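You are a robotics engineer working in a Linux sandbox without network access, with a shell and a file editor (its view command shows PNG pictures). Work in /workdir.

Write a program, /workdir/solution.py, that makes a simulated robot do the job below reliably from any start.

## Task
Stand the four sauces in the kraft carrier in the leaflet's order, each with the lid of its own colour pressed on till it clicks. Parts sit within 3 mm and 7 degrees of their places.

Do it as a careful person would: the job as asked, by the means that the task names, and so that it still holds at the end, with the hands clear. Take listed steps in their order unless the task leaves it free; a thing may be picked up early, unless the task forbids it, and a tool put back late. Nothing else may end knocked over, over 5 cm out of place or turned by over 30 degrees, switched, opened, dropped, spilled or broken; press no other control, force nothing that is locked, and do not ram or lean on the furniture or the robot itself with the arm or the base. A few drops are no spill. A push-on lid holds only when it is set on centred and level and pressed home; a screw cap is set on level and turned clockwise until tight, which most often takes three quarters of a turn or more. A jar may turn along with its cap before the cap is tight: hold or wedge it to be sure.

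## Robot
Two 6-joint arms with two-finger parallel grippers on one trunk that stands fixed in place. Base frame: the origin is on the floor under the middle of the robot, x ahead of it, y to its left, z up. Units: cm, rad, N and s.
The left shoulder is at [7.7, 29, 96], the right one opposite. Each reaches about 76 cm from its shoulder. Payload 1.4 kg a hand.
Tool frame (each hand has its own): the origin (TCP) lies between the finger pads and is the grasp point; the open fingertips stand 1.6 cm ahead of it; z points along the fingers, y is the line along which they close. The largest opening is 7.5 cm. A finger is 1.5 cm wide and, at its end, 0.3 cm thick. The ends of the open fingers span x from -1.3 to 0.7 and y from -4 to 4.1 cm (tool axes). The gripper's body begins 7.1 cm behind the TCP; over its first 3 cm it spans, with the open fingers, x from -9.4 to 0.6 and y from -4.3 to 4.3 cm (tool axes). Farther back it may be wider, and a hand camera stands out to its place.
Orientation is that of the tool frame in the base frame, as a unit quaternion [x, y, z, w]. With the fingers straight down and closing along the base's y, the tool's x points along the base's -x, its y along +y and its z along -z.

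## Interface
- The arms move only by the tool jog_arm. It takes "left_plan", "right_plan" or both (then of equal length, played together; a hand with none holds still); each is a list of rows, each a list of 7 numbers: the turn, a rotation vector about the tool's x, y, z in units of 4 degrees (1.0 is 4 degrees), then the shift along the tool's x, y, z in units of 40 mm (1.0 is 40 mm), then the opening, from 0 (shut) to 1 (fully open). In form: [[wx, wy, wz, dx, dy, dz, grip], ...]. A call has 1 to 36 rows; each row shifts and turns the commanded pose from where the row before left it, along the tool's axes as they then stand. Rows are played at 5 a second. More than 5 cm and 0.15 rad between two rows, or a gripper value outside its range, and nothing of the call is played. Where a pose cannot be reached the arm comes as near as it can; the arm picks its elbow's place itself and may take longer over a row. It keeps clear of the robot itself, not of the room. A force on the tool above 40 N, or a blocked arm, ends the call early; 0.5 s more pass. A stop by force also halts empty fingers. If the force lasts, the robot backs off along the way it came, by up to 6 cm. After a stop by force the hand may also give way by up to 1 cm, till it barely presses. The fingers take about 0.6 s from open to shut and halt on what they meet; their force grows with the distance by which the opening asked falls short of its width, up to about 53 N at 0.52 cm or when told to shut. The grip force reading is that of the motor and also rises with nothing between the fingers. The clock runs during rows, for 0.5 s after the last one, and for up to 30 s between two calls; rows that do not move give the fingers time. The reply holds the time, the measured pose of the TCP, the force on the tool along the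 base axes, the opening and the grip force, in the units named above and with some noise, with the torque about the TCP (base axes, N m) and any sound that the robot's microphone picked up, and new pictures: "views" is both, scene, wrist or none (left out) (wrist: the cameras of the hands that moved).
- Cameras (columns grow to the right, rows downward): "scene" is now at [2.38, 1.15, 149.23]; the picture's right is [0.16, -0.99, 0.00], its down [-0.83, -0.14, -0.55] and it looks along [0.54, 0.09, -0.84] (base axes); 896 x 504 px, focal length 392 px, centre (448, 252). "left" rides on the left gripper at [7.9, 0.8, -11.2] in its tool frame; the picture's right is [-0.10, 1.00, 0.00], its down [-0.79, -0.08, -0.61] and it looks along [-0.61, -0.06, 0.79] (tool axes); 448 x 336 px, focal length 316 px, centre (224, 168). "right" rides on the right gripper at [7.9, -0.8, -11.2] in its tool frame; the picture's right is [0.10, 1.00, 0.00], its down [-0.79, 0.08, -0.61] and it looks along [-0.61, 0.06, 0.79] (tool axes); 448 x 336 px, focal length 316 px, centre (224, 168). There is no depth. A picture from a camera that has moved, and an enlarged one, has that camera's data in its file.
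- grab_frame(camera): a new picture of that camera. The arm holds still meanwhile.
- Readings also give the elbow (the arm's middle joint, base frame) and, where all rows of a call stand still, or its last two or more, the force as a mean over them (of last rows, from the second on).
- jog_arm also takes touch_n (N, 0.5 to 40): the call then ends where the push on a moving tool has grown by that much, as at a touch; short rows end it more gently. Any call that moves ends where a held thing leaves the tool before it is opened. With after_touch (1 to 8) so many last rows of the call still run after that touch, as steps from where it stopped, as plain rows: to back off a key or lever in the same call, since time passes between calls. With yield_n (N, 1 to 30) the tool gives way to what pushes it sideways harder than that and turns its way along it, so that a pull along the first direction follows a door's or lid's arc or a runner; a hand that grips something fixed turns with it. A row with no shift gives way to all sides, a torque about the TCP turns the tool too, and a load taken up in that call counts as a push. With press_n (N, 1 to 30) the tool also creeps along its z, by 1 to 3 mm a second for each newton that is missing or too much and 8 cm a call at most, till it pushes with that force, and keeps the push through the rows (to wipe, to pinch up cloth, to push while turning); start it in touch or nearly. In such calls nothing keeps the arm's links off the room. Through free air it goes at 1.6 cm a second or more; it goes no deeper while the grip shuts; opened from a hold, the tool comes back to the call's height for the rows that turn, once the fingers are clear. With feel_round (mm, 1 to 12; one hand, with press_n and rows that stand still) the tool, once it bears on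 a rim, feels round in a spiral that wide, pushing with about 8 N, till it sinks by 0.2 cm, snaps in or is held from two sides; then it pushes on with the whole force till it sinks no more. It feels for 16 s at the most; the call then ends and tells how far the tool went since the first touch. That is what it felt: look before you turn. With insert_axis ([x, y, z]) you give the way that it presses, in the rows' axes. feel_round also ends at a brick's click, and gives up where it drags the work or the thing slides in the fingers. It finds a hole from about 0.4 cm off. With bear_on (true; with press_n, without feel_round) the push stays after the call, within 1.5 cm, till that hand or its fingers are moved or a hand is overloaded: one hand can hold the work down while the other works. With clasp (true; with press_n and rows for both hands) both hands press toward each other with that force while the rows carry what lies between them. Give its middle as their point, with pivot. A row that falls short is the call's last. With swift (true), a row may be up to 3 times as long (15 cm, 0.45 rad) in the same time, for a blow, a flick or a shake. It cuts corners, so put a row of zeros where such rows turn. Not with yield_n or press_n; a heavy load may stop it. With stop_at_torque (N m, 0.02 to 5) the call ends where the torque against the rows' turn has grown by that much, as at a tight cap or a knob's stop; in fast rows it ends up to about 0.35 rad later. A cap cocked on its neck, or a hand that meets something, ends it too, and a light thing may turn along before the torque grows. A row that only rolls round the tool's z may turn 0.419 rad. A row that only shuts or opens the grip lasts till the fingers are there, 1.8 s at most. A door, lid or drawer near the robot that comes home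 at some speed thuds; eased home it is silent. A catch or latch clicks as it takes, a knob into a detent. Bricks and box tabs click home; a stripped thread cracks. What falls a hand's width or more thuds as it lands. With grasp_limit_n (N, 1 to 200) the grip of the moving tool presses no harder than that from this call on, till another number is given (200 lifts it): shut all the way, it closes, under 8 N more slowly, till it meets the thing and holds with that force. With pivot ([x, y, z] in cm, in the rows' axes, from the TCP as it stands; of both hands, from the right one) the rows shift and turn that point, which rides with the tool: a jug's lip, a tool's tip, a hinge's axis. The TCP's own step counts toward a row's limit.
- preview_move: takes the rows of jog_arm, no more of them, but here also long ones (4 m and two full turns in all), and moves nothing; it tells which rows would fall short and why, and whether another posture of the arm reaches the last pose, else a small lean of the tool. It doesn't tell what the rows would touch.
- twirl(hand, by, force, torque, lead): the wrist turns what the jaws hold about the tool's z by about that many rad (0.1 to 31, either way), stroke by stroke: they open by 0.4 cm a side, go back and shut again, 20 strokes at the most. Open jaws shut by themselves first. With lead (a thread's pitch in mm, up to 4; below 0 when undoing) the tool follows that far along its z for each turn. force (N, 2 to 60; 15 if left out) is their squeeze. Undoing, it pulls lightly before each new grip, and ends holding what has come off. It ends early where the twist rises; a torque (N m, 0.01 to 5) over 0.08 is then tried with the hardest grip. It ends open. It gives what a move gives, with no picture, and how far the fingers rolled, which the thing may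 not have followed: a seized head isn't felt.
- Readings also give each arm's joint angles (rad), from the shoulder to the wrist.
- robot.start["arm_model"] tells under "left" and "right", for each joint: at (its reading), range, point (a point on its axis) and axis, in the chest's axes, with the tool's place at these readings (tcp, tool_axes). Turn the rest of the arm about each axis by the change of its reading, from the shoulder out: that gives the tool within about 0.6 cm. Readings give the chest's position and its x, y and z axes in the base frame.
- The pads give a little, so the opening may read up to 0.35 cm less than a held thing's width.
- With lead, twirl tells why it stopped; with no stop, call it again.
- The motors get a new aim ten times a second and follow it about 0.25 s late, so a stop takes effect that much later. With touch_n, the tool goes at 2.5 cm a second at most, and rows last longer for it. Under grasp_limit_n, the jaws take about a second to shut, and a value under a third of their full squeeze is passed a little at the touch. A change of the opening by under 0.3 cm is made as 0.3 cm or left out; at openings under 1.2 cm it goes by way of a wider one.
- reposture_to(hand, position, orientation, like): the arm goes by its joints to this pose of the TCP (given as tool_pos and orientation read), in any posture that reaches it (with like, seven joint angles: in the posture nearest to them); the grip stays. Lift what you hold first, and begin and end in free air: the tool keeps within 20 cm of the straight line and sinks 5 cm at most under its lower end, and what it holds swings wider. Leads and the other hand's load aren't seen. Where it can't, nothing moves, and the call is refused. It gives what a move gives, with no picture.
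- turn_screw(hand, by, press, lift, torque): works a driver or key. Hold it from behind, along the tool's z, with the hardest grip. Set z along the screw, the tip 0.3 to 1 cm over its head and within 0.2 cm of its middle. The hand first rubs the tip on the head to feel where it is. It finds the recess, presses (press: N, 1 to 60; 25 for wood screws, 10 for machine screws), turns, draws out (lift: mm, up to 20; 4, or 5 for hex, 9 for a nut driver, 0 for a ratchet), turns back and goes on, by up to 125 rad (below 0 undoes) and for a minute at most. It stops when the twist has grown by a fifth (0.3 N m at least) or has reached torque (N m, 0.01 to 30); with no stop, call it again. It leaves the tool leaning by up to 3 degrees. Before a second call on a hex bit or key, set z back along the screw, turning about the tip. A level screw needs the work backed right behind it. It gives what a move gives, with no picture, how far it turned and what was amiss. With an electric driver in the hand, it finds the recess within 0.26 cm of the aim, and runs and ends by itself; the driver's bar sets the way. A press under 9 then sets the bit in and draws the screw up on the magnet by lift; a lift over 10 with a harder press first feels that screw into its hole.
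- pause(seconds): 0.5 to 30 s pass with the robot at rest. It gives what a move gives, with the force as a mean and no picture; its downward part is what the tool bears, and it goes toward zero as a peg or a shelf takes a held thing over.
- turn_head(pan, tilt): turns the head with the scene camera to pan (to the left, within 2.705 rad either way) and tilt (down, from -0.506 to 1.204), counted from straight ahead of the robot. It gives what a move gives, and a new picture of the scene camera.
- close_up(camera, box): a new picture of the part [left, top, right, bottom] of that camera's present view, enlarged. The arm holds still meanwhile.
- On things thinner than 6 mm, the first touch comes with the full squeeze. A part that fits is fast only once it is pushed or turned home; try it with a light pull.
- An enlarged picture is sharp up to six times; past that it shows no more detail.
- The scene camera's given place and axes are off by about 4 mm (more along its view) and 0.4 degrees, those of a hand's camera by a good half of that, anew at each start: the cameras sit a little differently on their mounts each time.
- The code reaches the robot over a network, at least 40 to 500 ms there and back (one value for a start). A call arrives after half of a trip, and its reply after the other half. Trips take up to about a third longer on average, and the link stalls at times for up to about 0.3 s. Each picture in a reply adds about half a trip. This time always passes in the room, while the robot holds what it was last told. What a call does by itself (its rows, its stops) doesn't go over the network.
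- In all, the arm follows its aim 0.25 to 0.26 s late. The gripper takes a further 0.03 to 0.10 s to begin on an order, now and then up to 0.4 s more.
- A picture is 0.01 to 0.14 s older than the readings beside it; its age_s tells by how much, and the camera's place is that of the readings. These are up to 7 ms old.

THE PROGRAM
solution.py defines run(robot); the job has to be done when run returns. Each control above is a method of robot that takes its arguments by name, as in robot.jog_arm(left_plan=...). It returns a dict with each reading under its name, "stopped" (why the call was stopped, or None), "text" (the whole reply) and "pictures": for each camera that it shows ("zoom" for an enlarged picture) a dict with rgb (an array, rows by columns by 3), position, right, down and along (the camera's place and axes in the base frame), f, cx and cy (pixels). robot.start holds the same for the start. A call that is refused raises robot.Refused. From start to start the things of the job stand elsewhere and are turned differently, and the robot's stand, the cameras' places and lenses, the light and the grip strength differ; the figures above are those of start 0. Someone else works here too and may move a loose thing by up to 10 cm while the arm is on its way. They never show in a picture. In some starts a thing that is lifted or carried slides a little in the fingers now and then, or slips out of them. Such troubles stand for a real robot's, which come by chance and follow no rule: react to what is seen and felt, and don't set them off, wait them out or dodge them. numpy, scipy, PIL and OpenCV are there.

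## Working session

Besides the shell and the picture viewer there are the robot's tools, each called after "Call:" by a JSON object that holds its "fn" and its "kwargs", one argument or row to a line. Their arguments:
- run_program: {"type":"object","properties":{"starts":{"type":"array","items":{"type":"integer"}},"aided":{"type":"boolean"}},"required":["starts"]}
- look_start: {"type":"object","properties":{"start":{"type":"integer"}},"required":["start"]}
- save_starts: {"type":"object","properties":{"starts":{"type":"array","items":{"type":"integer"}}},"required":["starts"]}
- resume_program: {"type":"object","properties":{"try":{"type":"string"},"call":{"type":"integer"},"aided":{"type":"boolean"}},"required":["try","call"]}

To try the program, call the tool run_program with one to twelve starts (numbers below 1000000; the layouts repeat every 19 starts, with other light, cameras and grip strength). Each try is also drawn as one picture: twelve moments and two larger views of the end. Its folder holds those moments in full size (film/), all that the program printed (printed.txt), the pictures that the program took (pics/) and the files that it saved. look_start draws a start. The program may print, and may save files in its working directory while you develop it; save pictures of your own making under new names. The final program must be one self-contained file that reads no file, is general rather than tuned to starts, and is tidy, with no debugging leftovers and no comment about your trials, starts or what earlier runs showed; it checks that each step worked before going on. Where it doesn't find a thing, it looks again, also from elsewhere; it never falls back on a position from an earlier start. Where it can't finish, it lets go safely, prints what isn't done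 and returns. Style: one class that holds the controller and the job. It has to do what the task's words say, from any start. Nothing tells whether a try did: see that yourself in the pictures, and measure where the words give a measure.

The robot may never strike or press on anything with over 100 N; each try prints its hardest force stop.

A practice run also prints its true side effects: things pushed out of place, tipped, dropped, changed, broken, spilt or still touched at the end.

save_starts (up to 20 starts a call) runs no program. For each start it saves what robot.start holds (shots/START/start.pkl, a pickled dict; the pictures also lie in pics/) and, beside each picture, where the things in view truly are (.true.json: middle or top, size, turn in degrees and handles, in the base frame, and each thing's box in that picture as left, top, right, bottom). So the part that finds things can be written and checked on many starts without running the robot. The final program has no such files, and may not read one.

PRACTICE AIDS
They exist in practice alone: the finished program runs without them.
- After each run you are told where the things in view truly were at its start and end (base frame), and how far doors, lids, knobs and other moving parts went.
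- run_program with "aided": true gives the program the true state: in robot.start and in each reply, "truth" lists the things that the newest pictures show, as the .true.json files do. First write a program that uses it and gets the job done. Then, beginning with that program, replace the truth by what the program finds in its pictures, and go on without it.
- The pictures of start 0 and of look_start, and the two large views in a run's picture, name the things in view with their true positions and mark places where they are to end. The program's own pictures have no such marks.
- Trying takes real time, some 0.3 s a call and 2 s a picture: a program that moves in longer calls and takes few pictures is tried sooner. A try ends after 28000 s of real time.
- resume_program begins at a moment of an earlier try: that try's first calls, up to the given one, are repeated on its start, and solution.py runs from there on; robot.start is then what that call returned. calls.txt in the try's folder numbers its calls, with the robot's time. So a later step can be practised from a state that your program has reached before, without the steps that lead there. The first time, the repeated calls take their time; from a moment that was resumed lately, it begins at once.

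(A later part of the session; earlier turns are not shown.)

```bash
cd /workdir/dev; cat p1_head.py p2_vision.py
```

```text
"""Stand four sauce cups in the kraft carrier in the leaflet's order and press their lids on.

The head camera reads the leaflet and finds the things. The arms' readings are some millimetres
and degrees off, so every grasp and every setting down is lined up in the hand camera's pictures,
by fitting the known shapes to their edges. Lengths are in cm, angles in rad, forces in N.
"""
import itertools
from collections import namedtuple

import cv2
import numpy as np
from scipy.ndimage import gaussian_filter1d, maximum_filter
from scipy.spatial.transform import Rotation

UP = np.array([0.0, 0.0, 1.0])
DEG = np.pi / 180

# The things. A cup's origin is the middle of its rim, a lid's the middle of its lower edge and
# the carrier's the middle of its top face. Rings are (radius, height).
TABLE = 76.0
TRAY_HALF, TRAY_FLOOR, TRAY_RIM = 9.0, 0.4, 0.8
CARRIER_HALF, CARRIER_HEIGHT = np.array([12.75, 3.3]), 2.0
POCKETS, WEB = np.array([-9.3, -3.1, 3.1, 9.3]), 2.1
CUP_HEIGHT, LID_HEIGHT = 3.4, 1.0
RADIUS, FOOT = {"cup": 2.3, "lid": 2.5}, {"cup": CUP_HEIGHT, "lid": 0.0}
SEAT_HEIGHT = {"cup": 1.7, "lid": 0.9}
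EDGE_RINGS = {"cup": [(2.07, -0.22), (2.14, 0.0)], "squeezed cup": [(2.02, -0.22), (2.09, 0.0)],
              "lid": [(2.5, 0.0), (2.5, 0.92), (2.42, 1.0)], "pocket": [(2.07, -0.12), (2.18, 0.0)]}
EITHER_WAY = 0.3
LID_SHOULDER = (2.48, 0.94)
BODY_RINGS = {"cup": [(1.8, -CUP_HEIGHT), (2.3, 0.0)], "lid": [(2.5, 0.0), (2.5, LID_HEIGHT)]}
COLOURS = ("red", "yellow", "green", "black")
TINTS = {"red": (0.7, -0.5, -0.2), "yellow": (0.3, 0.4, -0.7), "green": (-0.4, 1.0, -0.6),
         "black": (-0.33, -0.34, -0.33), "kraft": (1.0, 0.3, -1.3), 
         "no kraft": (-1.0, -0.3, 1.3), "bright": (0.33, 0.34, 0.33)}

# The hand, in tool axes: a finger's corners as (x, thickness, z), and the body's front face.
FINGER = np.array([(0.7, 0.3, 1.6), (-0.6, 0.3, 1.6), (0.7, 1.5, -3.0), (0.7, 3.0, -6.5),
                   (-7.0, 3.0, -6.5), (-6.2, 1.2, -4.2)])
PALM = np.array([(x, y, z) for x in (-9.4, 0.6) for y in (-6.0, 6.0) for z in (-6.3, -8.0)])
FULL_OPENING = 7.5

Pose = namedtuple("Pose", "p R")
View = namedtuple("View", "rgb shades origin axes f centre free")
Fit = namedtuple("Fit", "pose share seen")
Seated = namedtuple("Seated", "kind colour shift")
Load = namedtuple("Load", "kind colour grasp source")


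# ---------------------------------------------------------------- geometry

def turn(vector):
    """Rotation matrix of a rotation vector."""
    return cv2.Rodrigues(np.asarray(vector, float))[0]


def turn_vector(matrix):
    return Rotation.from_matrix(matrix).as_rotvec()


def upright(position, yaw=0.0):
    return Pose(np.asarray(position, float), turn(yaw * UP))


def yaw_of(vector):
    return np.arctan2(vector[1], vector[0])


def wrapped(angle, period=2 * np.pi):
    return (angle + period / 2) % period - period / 2


def lean_of(R):
    return np.arccos(np.clip(R[2, 2], -1, 1))


def placed(pose, points):
    return np.asarray(points, float) @ pose.R.T + pose.p


def relative(frame, pose):
    return Pose(frame.R.T @ (pose.p - frame.p), frame.R.T @ pose.R)


def composed(frame, pose):
    return Pose(placed(frame, pose.p), frame.R @ pose.R)


def compass(count):
    angles = np.arange(count) * 2 * np.pi / count
    return np.c_[np.cos(angles), np.sin(angles), np.zeros(count)]


def rectangle(half):
    return np.array([(-1, -1, 0), (1, -1, 0), (1, 1, 0), (-1, 1, 0)]) * [*half, 0]


def body_points(kind, pose):
    return placed(pose, np.vstack([compass(24) * r + z * UP for r, z in BODY_RINGS[kind]]))


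def seat_of(carrier, kind, pocket, shift=(0, 0)):
    return composed(carrier, upright([POCKETS[pocket] + shift[0], shift[1], SEAT_HEIGHT[kind]]))


def outside_box(pose, half, points):
    """How far points lie outside a rectangle on the table; negative inside it."""
    beyond = np.abs((np.asarray(points) - pose.p) @ pose.R)[..., :2] - half
    return np.linalg.norm(np.maximum(beyond, 0), axis=-1) + np.minimum(beyond.max(axis=-1), 0)


CARRIER_RIM = np.vstack([np.linspace(a, b, 12) for a, b in itertools.combinations(
    rectangle(CARRIER_HALF), 2)])

# ---------------------------------------------------------------- pictures

def make_view(picture):
    """A picture with its camera; the colours are scaled so that the pale table reads 1."""
    rgb = picture["rgb"].astype(np.float32)
    pixels = rgb[::4, ::4].reshape(-1, 3)
    pixels = pixels[np.ptp(pixels, axis=1) < 0.3 * pixels.max(axis=1) + 1]
    level = pixels.mean(axis=1)
    low, high = np.percentile(level, [65, 92])
    white = np.median(pixels[(level >= low) & (level <= high)], axis=0) + 1
    axes = Rotation.from_matrix(np.c_[picture["right"], picture["down"], picture["along"]])
    shades = cv2.medianBlur(np.log(rgb / white + 0.15), 5)
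    return View(rgb / white, shades, np.array(picture["position"], float),
                axes.as_matrix(), picture["f"], np.array([picture["cx"], picture["cy"]]) - 0.5,
                np.pad(np.ones(np.subtract(rgb.shape[:2], 6), np.uint8), 3))


def project(view, points):
    local = (points - view.origin) @ view.axes
    return view.centre + view.f * local[..., :2] / np.maximum(local[..., 2:], 0.5)


def sample(image, pixels):
    """Values of an image at pixels given as an array [a, b, 2]; zero outside it."""
    pixels = np.clip(pixels, -9, 9999).astype(np.float32)
    return cv2.remap(image, pixels, None, cv2.INTER_LINEAR)


def in_sight(view, points):
    return sample(view.free, project(view, points)[None])[0] > 0


def hidden(view, bodies, margin=0.2):
    """The view with convex bodies, each given by its corners, masked out."""
    free = view.free.copy()
    for corners in bodies:
        hull = cv2.convexHull(np.round(project(view, corners)).astype(np.int32))
        width = 2 * margin * view.f / np.linalg.norm(corners.mean(axis=0) - view.origin)
        cv2.fillConvexPoly(free, hull, 0)
        cv2.polylines(free, [hull], True, 0, int(width) + 1)
    return view._replace(free=free)


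def likeness(rgb, colour):
    """How much each pixel has of a colour, from 0 to 1."""
    r, g, b = np.moveaxis(rgb, -1, 0)
    top = rgb.max(axis=-1) + 0.03
    if colour == "red":
        value = (r - np.maximum(g, b) - np.maximum(g - b, 0)) / top / 0.5
    elif colour == "yellow":
        value = ((np.minimum(r, g) - b - np.abs(r - 1.2 * g)) / top - 0.15) / 0.35
    elif colour == "green":
        value = (g - np.maximum(r, b)) / top / 0.3
    elif colour == "black":
        value = np.minimum((0.7 - top) / 0.35, (0.5 - np.ptp(rgb, axis=-1) / top) / 0.25)
    else:
        value = np.minimum.reduce([((r - b) / top - 0.17) / 0.12, (0.8 - (r - b) / top) / 0.1,
                                   (g - b) / top / 0.1, (r - g) / top / 0.08])
    return np.clip(value, 0, 1).astype(np.float32)


# An outline is what a thing's edges look like from an eye given in the thing's own frame: points,
# their tangents (the thing lies to their left) and the tint that falls off across each edge.

def round_outline(kind, colour, offset=(0, 0, 0), count=72):
    radii, heights = np.array(EDGE_RINGS[kind]).T
    outward = compass(count)

    def outline(eye):
        eye = eye - offset
        scale = eye[2] / np.maximum(eye[2] - heights, 0.1)
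        extent = np.outer(outward @ eye, 1 - scale) + radii * scale
        ring = extent.argmax(axis=1) if kind == "lid" else extent.argmin(axis=1)
        points = outward * radii[ring, None] + np.outer(heights[ring], UP)
        shoulder = outward[(outward @ eye > 0.3 * eye[2]) & (kind == "lid")]
        points = np.vstack([points, shoulder * LID_SHOULDER[0] + LID_SHOULDER[1] * UP])
        either = EITHER_WAY * (kind == "lid")
        tints = np.array([(*TINTS[colour], either)] * count + [(*TINTS["bright"], either)] * len(shoulder))
        return points + offset, np.cross(UP, np.vstack([outward, shoulder])), tints
    return outline


def carrier_outline(contents):
    """The carrier with what it holds, given as {pocket: Seated}."""
    corners = rectangle(CARRIER_HALF)
    rounds = [round_outline(kind, colour, (POCKETS[k] + dx, dy, SEAT_HEIGHT[kind]), 40)
              for k, (kind, colour, (dx, dy)) in contents.items()]
    rounds += [round_outline("pocket", "no kraft" if k in contents else "black", (x, 0, 0), 40)
               for k, x in enumerate(POCKETS)]

    def outline(eye):
        parts = [thing(eye) for thing in rounds]
        for a, b in zip(corners, np.roll(corners, -1, axis=0)):
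            count = int(np.linalg.norm(b - a) / 0.4)
            along = (b - a) / np.linalg.norm(b - a)
            side = a + np.outer((np.arange(count) + 0.5) / count, b - a)
            faces_eye = (eye - a) @ np.cross(along, UP) > 0
            parts.append((side - faces_eye * CARRIER_HEIGHT * UP, np.tile(along, (count, 1)),
                          np.tile((*TINTS["kraft"], 0), (count, 1))))
        points, tangents, tints = map(np.vstack, zip(*parts))
        owners = np.repeat(range(len(parts)), [len(part[0]) for part in parts])
        shown = np.ones(len(points), bool)
        for owner, (k, (kind, _, _)) in enumerate(contents.items()):
            for height in (0.6, 1.0, 1.4, 1.9):
                rays = points + (eye - points) * (height - points[:, 2:]) / (eye[2] - points[:, 2:])
                covered = np.hypot(rays[:, 0] - POCKETS[k], rays[:, 1]) < RADIUS[kind] + 0.15
                shown &= ~covered | (owners == owner) | (points[:, 2] > height)
        return points[shown], tangents[shown], tints[shown]
    return outline


def traced(view, outline, pose):
    """An outline's points, with their outward normals in the picture and their tints."""
    points, tangents, tints = outline(pose.R.T @ (view.origin - pose.p))
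    points = placed(pose, points)
    step = project(view, points + 0.01 * tangents @ pose.R.T) - project(view, points)
    step /= np.linalg.norm(step, axis=1, keepdims=True) + 1e-9
    return points, np.c_[-step[:, 1], step[:, 0]], tints


def search(view, outline, pose, span, yaws, step=0.2):
    """Poses round the given one whose outlines lie on edges, the best first."""
    ray = pose.p - view.origin
    blur = max(0.5 * step * view.f / np.linalg.norm(ray), 0.8)
    soft = cv2.GaussianBlur(view.shades, (0, 0), blur)
    slopes = [cv2.Sobel(soft, -1, *order) * blur / 8 for order in ((1, 0), (0, 1))]
    ray /= np.linalg.norm(ray)
    ticks = step * np.arange(-np.ceil(span / step), np.ceil(span / step) + 1)
    shifts = np.array(list(itertools.product(ticks, ticks))) @ np.cross(ray, view.axes.T[:2])
    found = []
    for yaw, depth in itertools.product(yaws, np.linspace(-0.7, 0.7, 3 + 2 * (span > 1)) * span):
        moved = Pose(pose.p + depth * ray, turn(yaw * UP) @ pose.R)
        points, normals, tints = (part[::2] for part in traced(view, outline, moved))
        pixels = project(view, points + shifts[:, None])
        fall = -sum(np.sum(sample(slope, pixels) * tints[:, :3], axis=2) * normal
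                    for slope, normal in zip(slopes, normals.T))
        free = sample(view.free, pixels)
        evidence = np.clip(fall / (np.abs(fall) + 0.05), -0.2, 1) * free
        scores = evidence.sum(axis=1) / (free.sum(axis=1) + 0.2 * len(points))
        scores -= 0.01 * np.linalg.norm(shifts, axis=1)
        found.append((scores.max(), Pose(moved.p + shifts[scores.argmax()], moved.R)))
    return [pose for _, pose in sorted(found, key=lambda item: -item[0])]


def find_edges(view, pixels, normals, tints, reach):
    """Along each normal: how far off the tint falls most steeply, and whether that is an edge."""
    steps = np.arange(-np.ceil(reach) - 2, np.ceil(reach) + 2.1, 0.5)
    line = pixels[:, None] + steps[:, None] * normals[:, None]
    across = np.c_[-normals[:, 1], normals[:, 0]][:, None]
    shades = sum(sample(view.shades, line + k * across) for k in (-2, -1, 0, 1, 2)) / 5
    slopes = -gaussian_filter1d(shades, 1.8, axis=1, order=1)
    fall = np.maximum(np.sum(slopes * tints[:, None, :3], axis=2),
                      np.linalg.norm(slopes, axis=2) * tints[:, 3:])
    merit = fall * sample(view.free, line) / (1 + (steps / (1.5 * reach)) ** 2)
    rows, k = np.arange(len(pixels)), merit[:, 4:-4].argmax(axis=1) + 4
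    before, peak, after = fall[rows, k - 1], fall[rows, k], fall[rows, k + 1]
    fine = np.clip(0.5 * (before - after) / np.minimum(before - 2 * peak + after, -1e-9), -1, 1)
    sharp = (peak > 0.01) & (peak >= np.maximum(before, after))
    return steps[k] + 0.5 * fine, sharp


def refine(view, outline, pose, expected, doubt, reaches=(0.4, 0.25, 0.15, 0.1)):
    """Fit a pose to the edges near its outline.

    The expected pose counts too, with a doubt given as (sideways, in height, in lean, in yaw).
    The fit tells the share of the visible outline that lies on edges, and how much is visible.
    """
    firmness = 1 / np.repeat(doubt, [2, 1, 2, 1]) ** 2
    per_cm = view.f / np.linalg.norm(pose.p - view.origin)
    grain = max(0.025, 0.5 / per_cm)
    for reach in reaches:
        points, normals, tints = traced(view, outline, pose)
        seen = in_sight(view, points)
        if seen.sum() < 8:
            return Fit(pose, 0.0, 0.0)
        points, normals = points[seen], normals[seen]
        pixels = project(view, points)
        offsets, sharp = find_edges(view, pixels, normals, tints[seen], max(reach * per_cm, 1.5))
        edges, local = pixels + offsets[:, None] * normals, (points - pose.p) @ pose.R
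        for width in np.geomspace(max(reach, grain), max(reach / 3, grain), 5):
            points = placed(pose, local)
            pixels = project(view, points)
            depth = (points - view.origin) @ view.axes[:, 2]
            miss = np.sum((pixels - edges) * normals, axis=1) * depth / view.f
            pull = np.c_[normals, -np.sum(normals * (pixels - view.centre), axis=1) / view.f]
            pull = pull @ view.axes.T
            jacobian = np.c_[pull, np.cross(points - pose.p, pull)]
            weighted = jacobian.T * sharp / (1 + (miss / width) ** 2) ** 2 * 0.3 / grain ** 2
            off = np.r_[pose.p - expected.p, turn_vector(pose.R @ expected.R.T)]
            change = -np.linalg.solve(weighted @ jacobian + np.diag(firmness),
                                      weighted @ miss + firmness * off)
            pose = Pose(pose.p + change[:3], turn(change[3:]) @ pose.R)
    return Fit(pose, np.mean(sharp & (np.abs(miss) < 2 * grain)), seen.mean())


def locate(view, outline, expected, span, doubt, yaws=(0,)):
    """The best fit of an outline within a span of where it is expected."""
    guesses = [expected] + search(view, outline, expected, span, yaws)[:6]
    fits = [refine(view, outline, guess, expected, doubt) for guess in guesses]
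    return max(fits, key=lambda fit: fit.share * fit.seen / (fit.seen + 0.1))


def colour_of(view, kind, pose):
    """The colour of a cup's sauce or of a lid's top, or None."""
    top = EDGE_RINGS[kind][0 if kind == "cup" else -1][1]
    points = placed(pose, np.vstack([compass(24) * r for r in (0.6, 1.2, 1.7)]) + top * UP)
    points = points[in_sight(view, points)]
    if len(points) < 6:
        return None
    rgb = sample(view.rgb, project(view, points)[None])[0]
    amounts = {colour: np.percentile(likeness(rgb, colour), 75) for colour in COLOURS}
    amounts["black"] *= 0.6
    colour = max(amounts, key=amounts.get)
    return colour if amounts[colour] > 0.2 else None
```

```bash
cd /workdir/dev; cat p3_survey.py p4_arm.py
```

```text
# ---------------------------------------------------------------- the table from the head camera

CELL = 0.25
TABLE_X, TABLE_Y = np.arange(8, 76, CELL), np.arange(-62, 54, CELL)


def from_above(view, height):
    """The work area at a height, as a map with rows along x and columns along y."""
    x, y = np.meshgrid(TABLE_X, TABLE_Y, indexing="ij")
    return sample(view.rgb, project(view, np.dstack([x, y, np.full_like(x, height)])))


def stencil(half, yaw=0.0):
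    """The coordinates of the cells round a point, in axes turned by yaw."""
    ticks = np.arange(-half, half + CELL / 2, CELL)
    x, y = np.meshgrid(ticks, ticks, indexing="ij")
    return x * np.cos(yaw) + y * np.sin(yaw), y * np.cos(yaw) - x * np.sin(yaw)


def contrast(image, inside, outside):
    return cv2.filter2D(image, -1, (inside / inside.sum() - outside / outside.sum()))


def peaks(scores, least, apart):
    """The cells of a map's peaks, the highest first."""
    tops = (scores == maximum_filter(scores, int(apart / CELL) + 1)) & (scores > least)
    return np.argwhere(tops)[np.argsort(-scores[tops])]


def spot_carrier(view):
    """Rough poses of kraft bars of the carrier's size with no kraft round them, the best first."""
    kraft = likeness(from_above(view, TABLE + CARRIER_HEIGHT - 0.5), "kraft")
    yaws, scores = np.arange(0, 180, 6) * DEG, []
    for yaw in yaws:
        x, y = stencil(16, yaw)
        beyond = np.maximum(np.abs(x) - CARRIER_HALF[0], np.abs(y) - CARRIER_HALF[1])
        solid = (beyond < 0) & (np.hypot(x[..., None] - POCKETS, y[..., None]).min(axis=2) > 2.2)
        scores.append(contrast(kraft, solid, (beyond > 0.6) & (beyond < 2.5)))
    best = np.argmax(scores, axis=0)
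    return [upright([TABLE_X[row], TABLE_Y[column], TABLE + CARRIER_HEIGHT], yaws[best[row, column]])
            for row, column in peaks(np.max(scores, axis=0), 0.2, 12)]


def spot_colour(view, colour):
    """The rough places of patches of a colour that stand out all round, the clearest first."""
    above = from_above(view, TABLE + 2.3)
    steps = np.round(compass(12)[:, :2] * 3.4 / CELL).astype(int)
    tinted = np.log(above + 0.15) @ np.float32(TINTS[colour])
    inside, soft = (cv2.GaussianBlur(tinted, (0, 0), blur / CELL) for blur in (1.0, 0.3))
    falls = np.sort([inside - np.roll(soft, step, (0, 1)) for step in steps], axis=0)
    scores = falls[1:5].mean(axis=0) * cv2.blur(likeness(above, colour), (11, 11))
    return [np.array([TABLE_X[row], TABLE_Y[column], TABLE + 2.3])
            for row, column in peaks(scores, 0.08, 3)]


def loose_thing(view, colour, spot):
    """Whether a patch of colour is a cup or a lid, or neither (None), and its fit."""
    fits = {}
    for kind in RADIUS:
        height = TABLE + TRAY_FLOOR + FOOT[kind]
        middle = height + np.mean([z for _, z in EDGE_RINGS[kind]])
        ray = (spot - view.origin) * (middle - view.origin[2]) / (spot[2] - view.origin[2])
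        fits[kind] = locate(view, round_outline(kind, colour),
                            upright([*(view.origin + ray)[:2], height]), 1.0,
                            (2.0, 0.3, 0.3 * DEG, 0.001))
    kind = max(fits, key=lambda kind: fits[kind].share)
    fit = fits[kind]
    clear = fit.share > 0.5 and fit.seen > 0.6 and colour_of(view, kind, fit.pose) == colour
    return kind if clear else None, fit


def seated_thing(view, carrier, pocket):
    """What sits on top in a pocket, centred and level, or None."""
    best = (0.35, None)
    for kind in RADIUS:
        seat = seat_of(carrier, kind, pocket)
        colour = colour_of(view, kind, seat)
        if colour:
            fit = refine(view, round_outline(kind, colour), seat, seat, (0.3, 0.05, DEG, 0.001))
            shift = relative(seat, fit.pose).p[:2]
            if fit.share > best[0] and np.linalg.norm(shift) < 0.3:
                best = (fit.share, Seated(kind, colour, tuple(shift)))
    return best[1]


def spot_tray(view, contents):
    """The pose of the square tray round some things: its four rims all have to show."""
    grey = cv2.GaussianBlur(np.log(from_above(view, TABLE + TRAY_RIM).mean(axis=2) + 0.1),
                            (0, 0), 0.7)
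    slopes = np.array([cv2.Sobel(grey, -1, 0, 1), cv2.Sobel(grey, -1, 1, 0)]) / 8
    middle = np.median(contents, axis=0)
    ticks = np.arange(-4, 4.1, CELL)
    centres = np.array([(x, y) for x in ticks for y in ticks]) + middle[:2]
    best = (-1, None)
    for yaw in np.arange(0, 90, 2) * DEG:
        sides = []
        for outward in compass(4)[:, :2] @ turn(yaw * UP)[:2, :2].T:
            along = np.array([-outward[1], outward[0]])
            across = np.abs(np.tensordot(outward, slopes, 1))
            edge = across / (across + 2 * np.abs(np.tensordot(along, slopes, 1)) + 0.03)
            rim = (TRAY_HALF - 0.2) * outward + np.outer(np.linspace(-7.5, 7.5, 24), along)
            cells = (centres[:, None] + rim - [TABLE_X[0], TABLE_Y[0]]) / CELL
            edge = cv2.blur(edge.astype(np.float32), (3, 3))
            sides.append(sample(edge, cells[..., ::-1]).mean(axis=1))
        scores = np.prod(sides, axis=0)
        if scores.max() > best[0]:
            best = (scores.max(), upright([*centres[scores.argmax()], TABLE], yaw))
    return best[1]


def spot_table_edge(view, inside):
    """The x of the table's near edge, going from x = inside toward the dark floor."""
    strip = from_above(view, TABLE)[:, np.abs(TABLE_Y) < 14].max(axis=2)
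    level = gaussian_filter1d(np.median(strip, axis=1), 2)
    top = np.median(level[(TABLE_X > inside - 2) & (TABLE_X < inside + 10)])
    dark = TABLE_X[(level < 0.55 * top) & (TABLE_X < inside)]
    return min(dark.max() + 2.0, inside) if len(dark) else inside


def read_order(view):
    """The colours, left to right, of the largest even row of four discs on the leaflet."""
    maps = {colour: likeness(view.rgb, colour) for colour in COLOURS}
    discs = {}
    for colour in ("red", "green"):
        _, _, boxes, middles = cv2.connectedComponentsWithStats((maps[colour] > 0.5).view(np.uint8))
        discs[colour] = [(middle, w) for (_, _, w, h, area), middle in zip(boxes[1:], middles[1:])
                         if w > 6 and 0.6 < h / w < 1.3 and area > 0.6 * w * h]
    spots = np.vstack([compass(8)[:, :2] * r for r in (0.12, 0.25)])
    best = (0, None)
    for (red, width), (green, other) in itertools.product(discs["red"], discs["green"]):
        for order in itertools.permutations(COLOURS):
            pitch = (green - red) / (order.index("green") - order.index("red"))
            if not (1.05 < pitch[0] / width < 1.6 and abs(pitch[1]) < 0.4 * pitch[0]
                    and 0.75 < other / width < 1.33):
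                continue
            match = min(sample(maps[colour], (red + (k - order.index("red")) * pitch
                                              + width * spots)[None]).mean()
                        for k, colour in enumerate(order))
            if match > 0.45 and match * width > best[0]:
                best = (match * width, order)
    return best[1]


# ---------------------------------------------------------------- the arm's model

JOINTS = [0, 1, 3, 4, 5, 6]
Chain = namedtuple("Chain", "rest low high points axes tool")


def make_chain(start, hand):
    model = start["arm_model"][hand]
    chest = Pose(np.array(start["chest position"]), np.array(start["chest axes"]).T)
    rest, limits, points, axes = (np.array(model[key])[JOINTS]
                                  for key in ("at", "range", "point", "axis"))
    axes = axes / np.linalg.norm(axes, axis=1, keepdims=True)
    tool = Pose(np.array(model["tcp"]),
                Rotation.from_matrix(np.array(model["tool_axes"]).T).as_matrix())
    margin = np.array([0.1, 0.1, 0.45, 0.12, 0.2, 0.2])
    return Chain(rest, limits[:, 0] + margin, limits[:, 1] - margin, placed(chest, points),
                 axes @ chest.R.T, composed(chest, tool))


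def forward(chain, angles):
    """The tool's pose, and how it moves and turns with each joint."""
    link, points, axes = upright([0, 0, 0]), [], []
    for point, axis, angle in zip(chain.points, chain.axes, angles - chain.rest):
        point, axis = placed(link, point), link.R @ axis
        R = turn(axis * angle)
        link = Pose(R @ (link.p - point) + point, R @ link.R)
        points.append(point)
        axes.append(axis)
    tool = composed(link, chain.tool)
    return tool, np.vstack([np.cross(axes, tool.p - points).T, np.transpose(axes)])


def inverse(chain, goal, angles):
    """Joint angles near the given ones that put the tool at the goal, or None."""
    scale = np.array([1, 1, 1, 20, 20, 20])
    for _ in range(30):
        tool, jacobian = forward(chain, angles)
        miss = np.r_[goal.p - tool.p, turn_vector(goal.R @ tool.R.T)] * scale
        if np.linalg.norm(miss) < 0.002:
            return angles
        jacobian = jacobian * scale[:, None]
        change = np.linalg.solve(jacobian.T @ jacobian + 0.3 * np.eye(6), jacobian.T @ miss)
        angles = angles + change * min(1, 0.3 / np.abs(change).max())
        angles[2] = max(angles[2], 0.1)
    return None


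def tool_axes(heading, lean):
    """Fingers down and closing level, their tips leaning toward the heading, away from the camera."""
    return turn(heading * UP) @ turn([0, np.pi - lean, 0])



def grasp_pose(kind, pose, R, rise=0.0):
    point, height = GRASP[kind]
    return Pose(pose.p + (height + rise) * UP - R @ point, R)


def finger_tips(opening):
    """Points on the outsides of the fingers' last two centimetres."""
    return np.array([(x, side * (opening / 2 + 0.3 + 0.26 * back), 1.6 - back)
                     for back in np.linspace(0, 2, 5) for side in (-1, 1)
                     for x in np.linspace(0.7, -0.6 - back, 4)])


def carrier_holds(contents):
    """Ways to hold the carrier, the handiest first: the tool's pose on it and the width held.

    The fingers take it across its width, or by the web between two empty pockets.
    """
    holds = []
    for lean, x in itertools.product(LEANS, (0, -3.1, 3.1, -6.2, 6.2, -10, 10)):
        ways = [(0, 2 * CARRIER_HALF[1]), (np.pi, 2 * CARRIER_HALF[1])]
        beside = np.flatnonzero(np.abs(POCKETS - x) < 3.2)
        if len(beside) == 2 and not set(beside) & set(contents):
            ways += [(np.pi / 2, WEB), (-np.pi / 2, WEB)]
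        for heading, width in ways:
            R = tool_axes(heading, lean)
            holds.append((Pose(np.array([x, 0, -0.8]) - R @ [-0.1, 0, 1.6], R), width))
    return holds
```

```bash
cd /workdir/dev; sed -n 1,320p p5_job.py
```

```text
# ---------------------------------------------------------------- the job

HANDS = ("left", "right")
SIDE = {"left": 1, "right": -1}
FRICTION = np.array([0.008, 0.033, 0.013, 0.021, 0.017, 0.016])
BACKLASH = np.array([0.0034, 0.002, 0.001, 0.001, 0.0027, 0.002])
STIFFNESS = np.array([80.0, 80.0, 80.0, 10.0, 10.0, 10.0]) * 100

# Where a thing is taken: the point of the tool, and that point's height over the thing's origin.
GRASP = {"cup": (np.array([-0.3, 0, 0.5]), 0.0), "lid": (np.array([0.15, 0, 1.25]), 0.5)}
GRIP_FORCE = {"cup": 10, "lid": 28, "carrier": 10}
LEANS = np.array([10, 15, 20, 25, 30]) * DEG
EASY_REACH = 55.5


class SauceJob:
    def __init__(self, robot):
        self.robot, self.state = robot, robot.start
        self.chain = {hand: make_chain(robot.start, hand) for hand in HANDS}
        self.hand_camera = {hand: make_view(robot.start["pictures"][hand]) for hand in HANDS}
        self.mount = {hand: relative(self.reading(hand), Pose(view.origin, view.axes))
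                      for hand, view in self.hand_camera.items()}
        self.aim = {hand: self.reading(hand) for hand in HANDS}
        self.links = {hand: self.motors(hand) for hand in HANDS}
        self.misreading = {hand: np.zeros(6) for hand in HANDS}
        self.lead = {hand: np.array([-FRICTION, FRICTION]) for hand in HANDS}
        self.opening = {hand: FULL_OPENING for hand in HANDS}
        self.held = {hand: None for hand in HANDS}
        self.aim_lost = set()
        self.head, self.order, self.carrier = None, None, None
        self.trays, self.table_edge = [], None
        self.loose, self.contents, self.cups, self.clicked, self.clicks = {}, {}, {}, set(), 0

    # ------------------------------------------------------------ readings

    def call(self, control, **arguments):
        reply = getattr(self.robot, control)(**arguments)
        self.clicks += any(word in str(reply.get("heard")) for word in ("snap", "click"))
        if "left_tool_pos" in reply:
            self.state = reply
            for hand in HANDS:
                motors = self.motors(hand)
                self.links[hand] = np.clip(self.links[hand], motors - BACKLASH, motors + BACKLASH)
        return reply

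    def reading(self, hand):
        return Pose(np.array(self.state[hand + "_tool_pos"]),
                    Rotation.from_quat(self.state[hand + "_orientation"]).as_matrix())

    def motors(self, hand):
        angles = np.array(self.state[hand + "_joint angles"])[JOINTS]
        tool, jacobian = forward(self.chain[hand], angles)
        return angles + np.linalg.pinv(jacobian[:3]) @ (self.reading(hand).p - tool.p)

    def angles(self, hand):
        return self.links[hand] + self.misreading[hand]

    def tool(self, hand):
        """The tool's true pose, as far as the pictures have shown it."""
        return forward(self.chain[hand], self.angles(hand))[0]

    def width(self, hand):
        return self.state[hand + "_grip_width"]

    # ------------------------------------------------------------ moving

    def play(self, hand, commands, rests=1, **options):
        """Send joint commands as rows of the tool's motion."""
        grip, rows = self.opening[hand] / FULL_OPENING, []
        for angles in commands:
            aim, goal = self.aim[hand], forward(self.chain[hand], angles)[0]
            spin, shift = turn_vector(aim.R.T @ goal.R), goal.p - aim.p
            count = int(max(np.linalg.norm(spin) / 0.14, np.linalg.norm(shift) / 4.8)) + 1
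            for k in range(count):
                axes = aim.R @ turn(spin * k / count)
                rows.append([*(spin / count / (4 * DEG)), *(shift @ axes / count / 4), grip])
            self.aim[hand] = goal
        rows = np.array(rows + [[0] * 6 + [grip]] * rests).tolist()
        for k in range(0, len(rows), 36):
            reply = self.call("jog_arm", **{hand + "_plan": rows[k:k + 36]}, **options)
            if reply["stopped"] or "out of reach" in reply["text"]:
                self.aim[hand] = self.reading(hand)
                self.aim_lost.add(hand)
                raise RuntimeError(reply["stopped"] or "the arm fell short")
        return reply

    def command(self, hand):
        return inverse(self.chain[hand], self.aim[hand], self.motors(hand))

    def drive(self, hand, path, learn=True):
        """Lead the joints along a path of true angles.

        A joint only moves once its command is ahead of it by its friction and backlash, so each
        command leads by that much. The leads are learnt from where the joints come to rest.
        """
        low, high = self.lead[hand] + [-BACKLASH, BACKLASH]
        links, start = self.links[hand], self.links[hand]
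        lead, commands = np.clip(self.command(hand) - links, low, high), []
        for angles in path:
            step = angles - self.misreading[hand] - links
            lead = np.clip(lead + step * (high - low) / 0.003, low, high)
            if not commands:
                commands.append(links + lead)
            links = links + step
            commands.append(links + lead)
        self.play(hand, commands, rests=2)
        if learn:
            lag = commands[-1] - self.motors(hand)
            for row, limit in enumerate((low, high)):
                driven = (lead == limit) & (np.abs(links - start) > 0.002)
                self.lead[hand][row] += 0.35 * driven * (lag - self.lead[hand][row])
            self.lead[hand] = np.clip(self.lead[hand], np.outer([-2.2, 0.2], FRICTION),
                                      np.outer([-0.2, 2.2], FRICTION))

    def move(self, hand, *goals, speed=14.0, learn=True):
        """Move the tool through poses along straight lines."""
        pose, angles, path = self.tool(hand), self.angles(hand), []
        for goal in goals:
            spin, shift = turn_vector(goal.R @ pose.R.T), goal.p - pose.p
            seconds = max(np.linalg.norm(shift) / speed, np.linalg.norm(spin) / 0.45)
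            for part in (1 - np.cos(np.linspace(0, np.pi, int(5 * seconds) + 3)[1:])) / 2:
                between = Pose(pose.p + part * shift, turn(part * spin) @ pose.R)
                angles = inverse(self.chain[hand], between, angles)
                if angles is None:
                    raise RuntimeError("a pose is out of reach")
                path.append(angles)
            pose = goal
        self.drive(hand, path, learn)

    def nudge(self, hand, point, goal, tolerance):
        """Bring a point of the tool over a goal with the wrist, whose joints move most finely."""
        for _ in range(7):
            tool, jacobian = forward(self.chain[hand], self.angles(hand))
            miss = (goal - placed(tool, point))[:2]
            if np.linalg.norm(miss) < tolerance:
                break
            levers = jacobian[:3, 3:5] + np.cross(jacobian[3:, 3:5].T, tool.R @ point).T
            change = np.zeros(6)
            change[3:5] = np.clip(np.linalg.solve(levers[:2], miss), -0.04, 0.04)
            self.drive(hand, [self.angles(hand) + change * part for part in (0.5, 1)])

    def press(self, hand, most):
        """Push straight down, ever harder, till it clicks. Tells whether it did."""
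        start, clicks = self.command(hand), self.clicks
        give = -forward(self.chain[hand], self.angles(hand))[1][2] / STIFFNESS
        for force in np.arange(3, most + 1, 3):
            self.play(hand, [start + give * (force - 1.5), start + give * force])
            if self.clicks > clicks:
                break
        self.play(hand, [start + give * force * part for part in (0.75, 0.5, 0.25, 0)])
        return self.clicks > clicks

    def grip(self, hand, opening, force=None):
        self.opening[hand] = min(opening, FULL_OPENING)
        self.play(hand, [], rests=4, **({"grasp_limit_n": force} if force else {}))

    def rise(self, hand, height, speed=8.0):
        tool = self.tool(hand)
        if tool.p[2] < height:
            self.move(hand, Pose(np.r_[tool.p[:2], height], tool.R), speed=speed, learn=False)

    def renew_aim(self, hand):
        """After a stop the commanded pose is unknown: command the pose that is read."""
        here = self.reading(hand)
        self.call("reposture_to", hand=hand, position=here.p.tolist(),
                  orientation=Rotation.from_matrix(here.R).as_quat().tolist(),
                  like=list(self.state[hand + "_joint angles"]))
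        self.aim[hand] = here
        self.aim_lost.discard(hand)

    def park(self, hand):
        self.rise(hand, TABLE + 7)
        self.move(hand, Pose(np.array([24.0, 43 * SIDE[hand], TABLE + 23]), tool_axes(0, 0)),
                  speed=18)
        self.misreading[hand] = np.zeros(6)

    # ------------------------------------------------------------ looking with the head

    def head_view(self, middle, half):
        """An enlarged view of the head camera on a box of space."""
        corners = middle + np.array(list(itertools.product((-1, 1), repeat=3))) * half
        pixels = project(self.head, corners)
        size = self.head.rgb.shape[1::-1]
        box = np.clip([pixels.min(axis=0), pixels.max(axis=0)], 0, size).astype(int)
        reply = self.call("close_up", camera="scene", box=box.ravel().tolist())
        return make_view(reply["pictures"]["zoom"])._replace(origin=self.head.origin)

    def survey(self, pan):
        """Find the carrier, what it holds and what lies about."""
        self.head = make_view(self.call("turn_head", pan=pan, tilt=0.95)["pictures"]["scene"])
        if self.order is None:
            self.order = read_order(self.head_view([81, 5, TABLE + 13], [9, 27, 13]))
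        if self.order is None:
            raise RuntimeError("the leaflet cannot be read")
        self.find_carrier()
        self.find_loose()
        if self.table_edge is None:
            self.find_trays()

    def find_carrier(self):
        ahead = yaw_of(self.carrier.R[:, 0]) if self.cups else -np.pi / 2
        for rough in ([self.carrier] if self.cups else []) + spot_carrier(self.head)[:4]:
            rough = upright(rough.p, ahead + wrapped(yaw_of(rough.R[:, 0]) - ahead, np.pi))
            view = self.head_view(rough.p, np.abs(rough.R[:, :2]) @ (CARRIER_HALF + 2) + 2 * UP)
            fit = locate(view, carrier_outline(self.contents), rough, 1.0, (2, 1.5, 0.1 * DEG, 0.2),
                         np.array([-3, 0, 3]) * DEG)
            if fit.share > 0.45:
                break
        else:
            raise RuntimeError("the carrier is not to be seen")
        # The carrier stands on the table; that tells how far the camera is off along its view.
        ray = fit.pose.p - view.origin
        error = ray * (rough.p[2] - fit.pose.p[2]) / ray[2]
        self.head, view = (seen._replace(origin=seen.origin + error) for seen in (self.head, view))
        self.carrier = upright(fit.pose.p + error, yaw_of(fit.pose.R[:, 0]))
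        found = {k: seated_thing(view, self.carrier, k) for k in range(4)}
        self.contents = {k: thing for k, thing in found.items() if thing}
        self.cups = {k: colour if kind == "cup" else self.cups.get(k, colour)
                     for k, (kind, colour, _) in self.contents.items()}

    def find_loose(self):
        self.loose, views = {}, []
        seats = [seat_of(self.carrier, "cup", k).p for k in self.contents]
        for colour in COLOURS:
            missing = set(RADIUS) - {there.kind for there in self.contents.values()
                                     if there.colour == colour}
            missing -= {"cup"} if colour in self.cups.values() else set()
            spots = [spot for spot in spot_colour(self.head, colour)
                     if spot[0] > 18 and min(self.distance(hand, spot) for hand in HANDS) < 66
                     and all(np.linalg.norm((spot - seat)[:2]) > 3 for seat in seats)]
            for spot in spots[:6]:
                if not missing:
                    break
                around = spot + 4.5 * compass(8)
                view = next((view for view in views if in_sight(view, around).all()), None)
                if view is None:
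                    view = self.head_view(spot, [14, 14, 1])
                    views.append(view)
                kind, fit = loose_thing(view, colour, spot)
                if kind in missing:
                    missing.remove(kind)
                    self.loose[kind, colour] = upright(fit.pose.p)

    def find_trays(self):
        for kind in RADIUS:
            places = [pose.p for (sort, _), pose in self.loose.items() if sort == kind]
            if len(places) > 1:
                self.trays.append(spot_tray(self.head, places))
        self.table_edge = spot_table_edge(self.head, placed(self.carrier, CARRIER_RIM)[:, 0].min())

    # ------------------------------------------------------------ looking with a hand

    def hand_view(self, hand, zoom_on=None, zoom=1.5):
        """A view of a hand's camera from where it truly is, with the hand masked out."""
        tool = self.tool(hand)
        camera = composed(tool, self.mount[hand])
        if zoom_on is None:
            picture = self.call("grab_frame", camera=hand)["pictures"][hand]
        else:
            whole = self.hand_camera[hand]._replace(origin=camera.p, axes=camera.R)
            size = np.array(whole.rgb.shape[1::-1])
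            corner = np.clip(project(whole, zoom_on) - size / zoom / 2, 0, size - size / zoom)
            box = np.r_[corner, corner + size / zoom].astype(int).tolist()
            picture = self.call("close_up", camera=hand, box=box)["pictures"]["zoom"]
        view = make_view(picture)._replace(origin=camera.p, axes=camera.R)
        inner = np.array([0, self.width(hand) / 2, 0])
        finger = np.vstack([FINGER + inner, FINGER * [1, 0, 1] + inner])
        parts = [placed(tool, part) for part in (finger, finger * [1, -1, 1], PALM)]
        return hidden(view, parts, 0.15)

    def take_bearings(self, hand, seen, known):
        """Correct the tool's pose so that a thing it sees lies where it is known to."""
        spin = known.R @ seen.R.T
        tool = self.tool(hand)
        angles = inverse(self.chain[hand], Pose(known.p + spin @ (tool.p - seen.p), spin @ tool.R),
                         self.angles(hand))
        if angles is None:
            raise RuntimeError("the picture does not agree with the arm's readings")
        self.misreading[hand] = angles - self.links[hand]

    def sight_thing(self, hand, thing, known, first=False):
        view = self.hand_view(hand, None if first else known.p)
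        span, doubt = (2.5, (3, 2, 4 * DEG, 0.001)) if first else (0.6, (1, 1, 1 * DEG, 0.001))
        fit = locate(view, round_outline(*thing), known, span, doubt)
        if fit.share < 0.5 or colour_of(view, thing[0], fit.pose) != thing[1]:
            raise RuntimeError(f"the {thing[1]} {thing[0]} is not where it was")
        self.take_bearings(hand, fit.pose, known)

    def sight_held(self, hand, view, first=False):
        """Find how the thing sits in the fingers. Gives the view with the thing masked out.

        It counts as having slid only if another pose fits clearly better than the last one.
        """
        load, tool = self.held[hand], self.tool(hand)
        outline = round_outline("squeezed cup" if load.kind == "cup" else "lid", load.colour)
        whole, last = view._replace(free=np.ones_like(view.free)), composed(tool, load.grasp)
        fit = refine(whole, outline, last, last, (0.1, 0.1, 1.5 * DEG, 0.001), (0.15, 0.1))
        if first or fit.share < 0.7:
            tipped = [Pose(last.p, turn(angle * DEG * tool.R[:, 1]) @ last.R)
                      for angle in ((0,) if first else (0, -12, 12, -24, 24))]
            slid = max((locate(whole, outline, pose, 0.8, (0.5, 0.5, 3 * DEG, 0.001))
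                        for pose in tipped), key=lambda other: other.share)
            if first or slid.share > fit.share + 0.15:
                fit = slid
        if fit.share < 0.4:
            raise RuntimeError(f"the {load.colour} {load.kind} is not as it was in the fingers")
        self.held[hand] = load._replace(grasp=relative(tool, fit.pose))
        return hidden(view, [body_points(load.kind, fit.pose)], 0.1)

    def sight_carrier(self, hand, view, first=False):
        """Take bearings on the carrier; it must fit better than it does one pocket along."""
        outline, wide = carrier_outline(self.contents), (2, 2, 4 * DEG, 5 * DEG)
        fit = refine(view, outline, self.carrier, self.carrier, (0.2, 0.2, 0.7 * DEG, 1.5 * DEG))
        if first or fit.share < 0.6:
            far = locate(view, outline, self.carrier, 2.5, wide, np.array([-4, 0, 4]) * DEG)
            along = [composed(far.pose, upright([step, 0, 0])) for step in 2 * POCKETS[1:3]]
            rivals = [refine(view, outline, pose, pose, wide) for pose in along]
            if any(rival.share * rival.seen > far.share * far.seen for rival in rivals):
```

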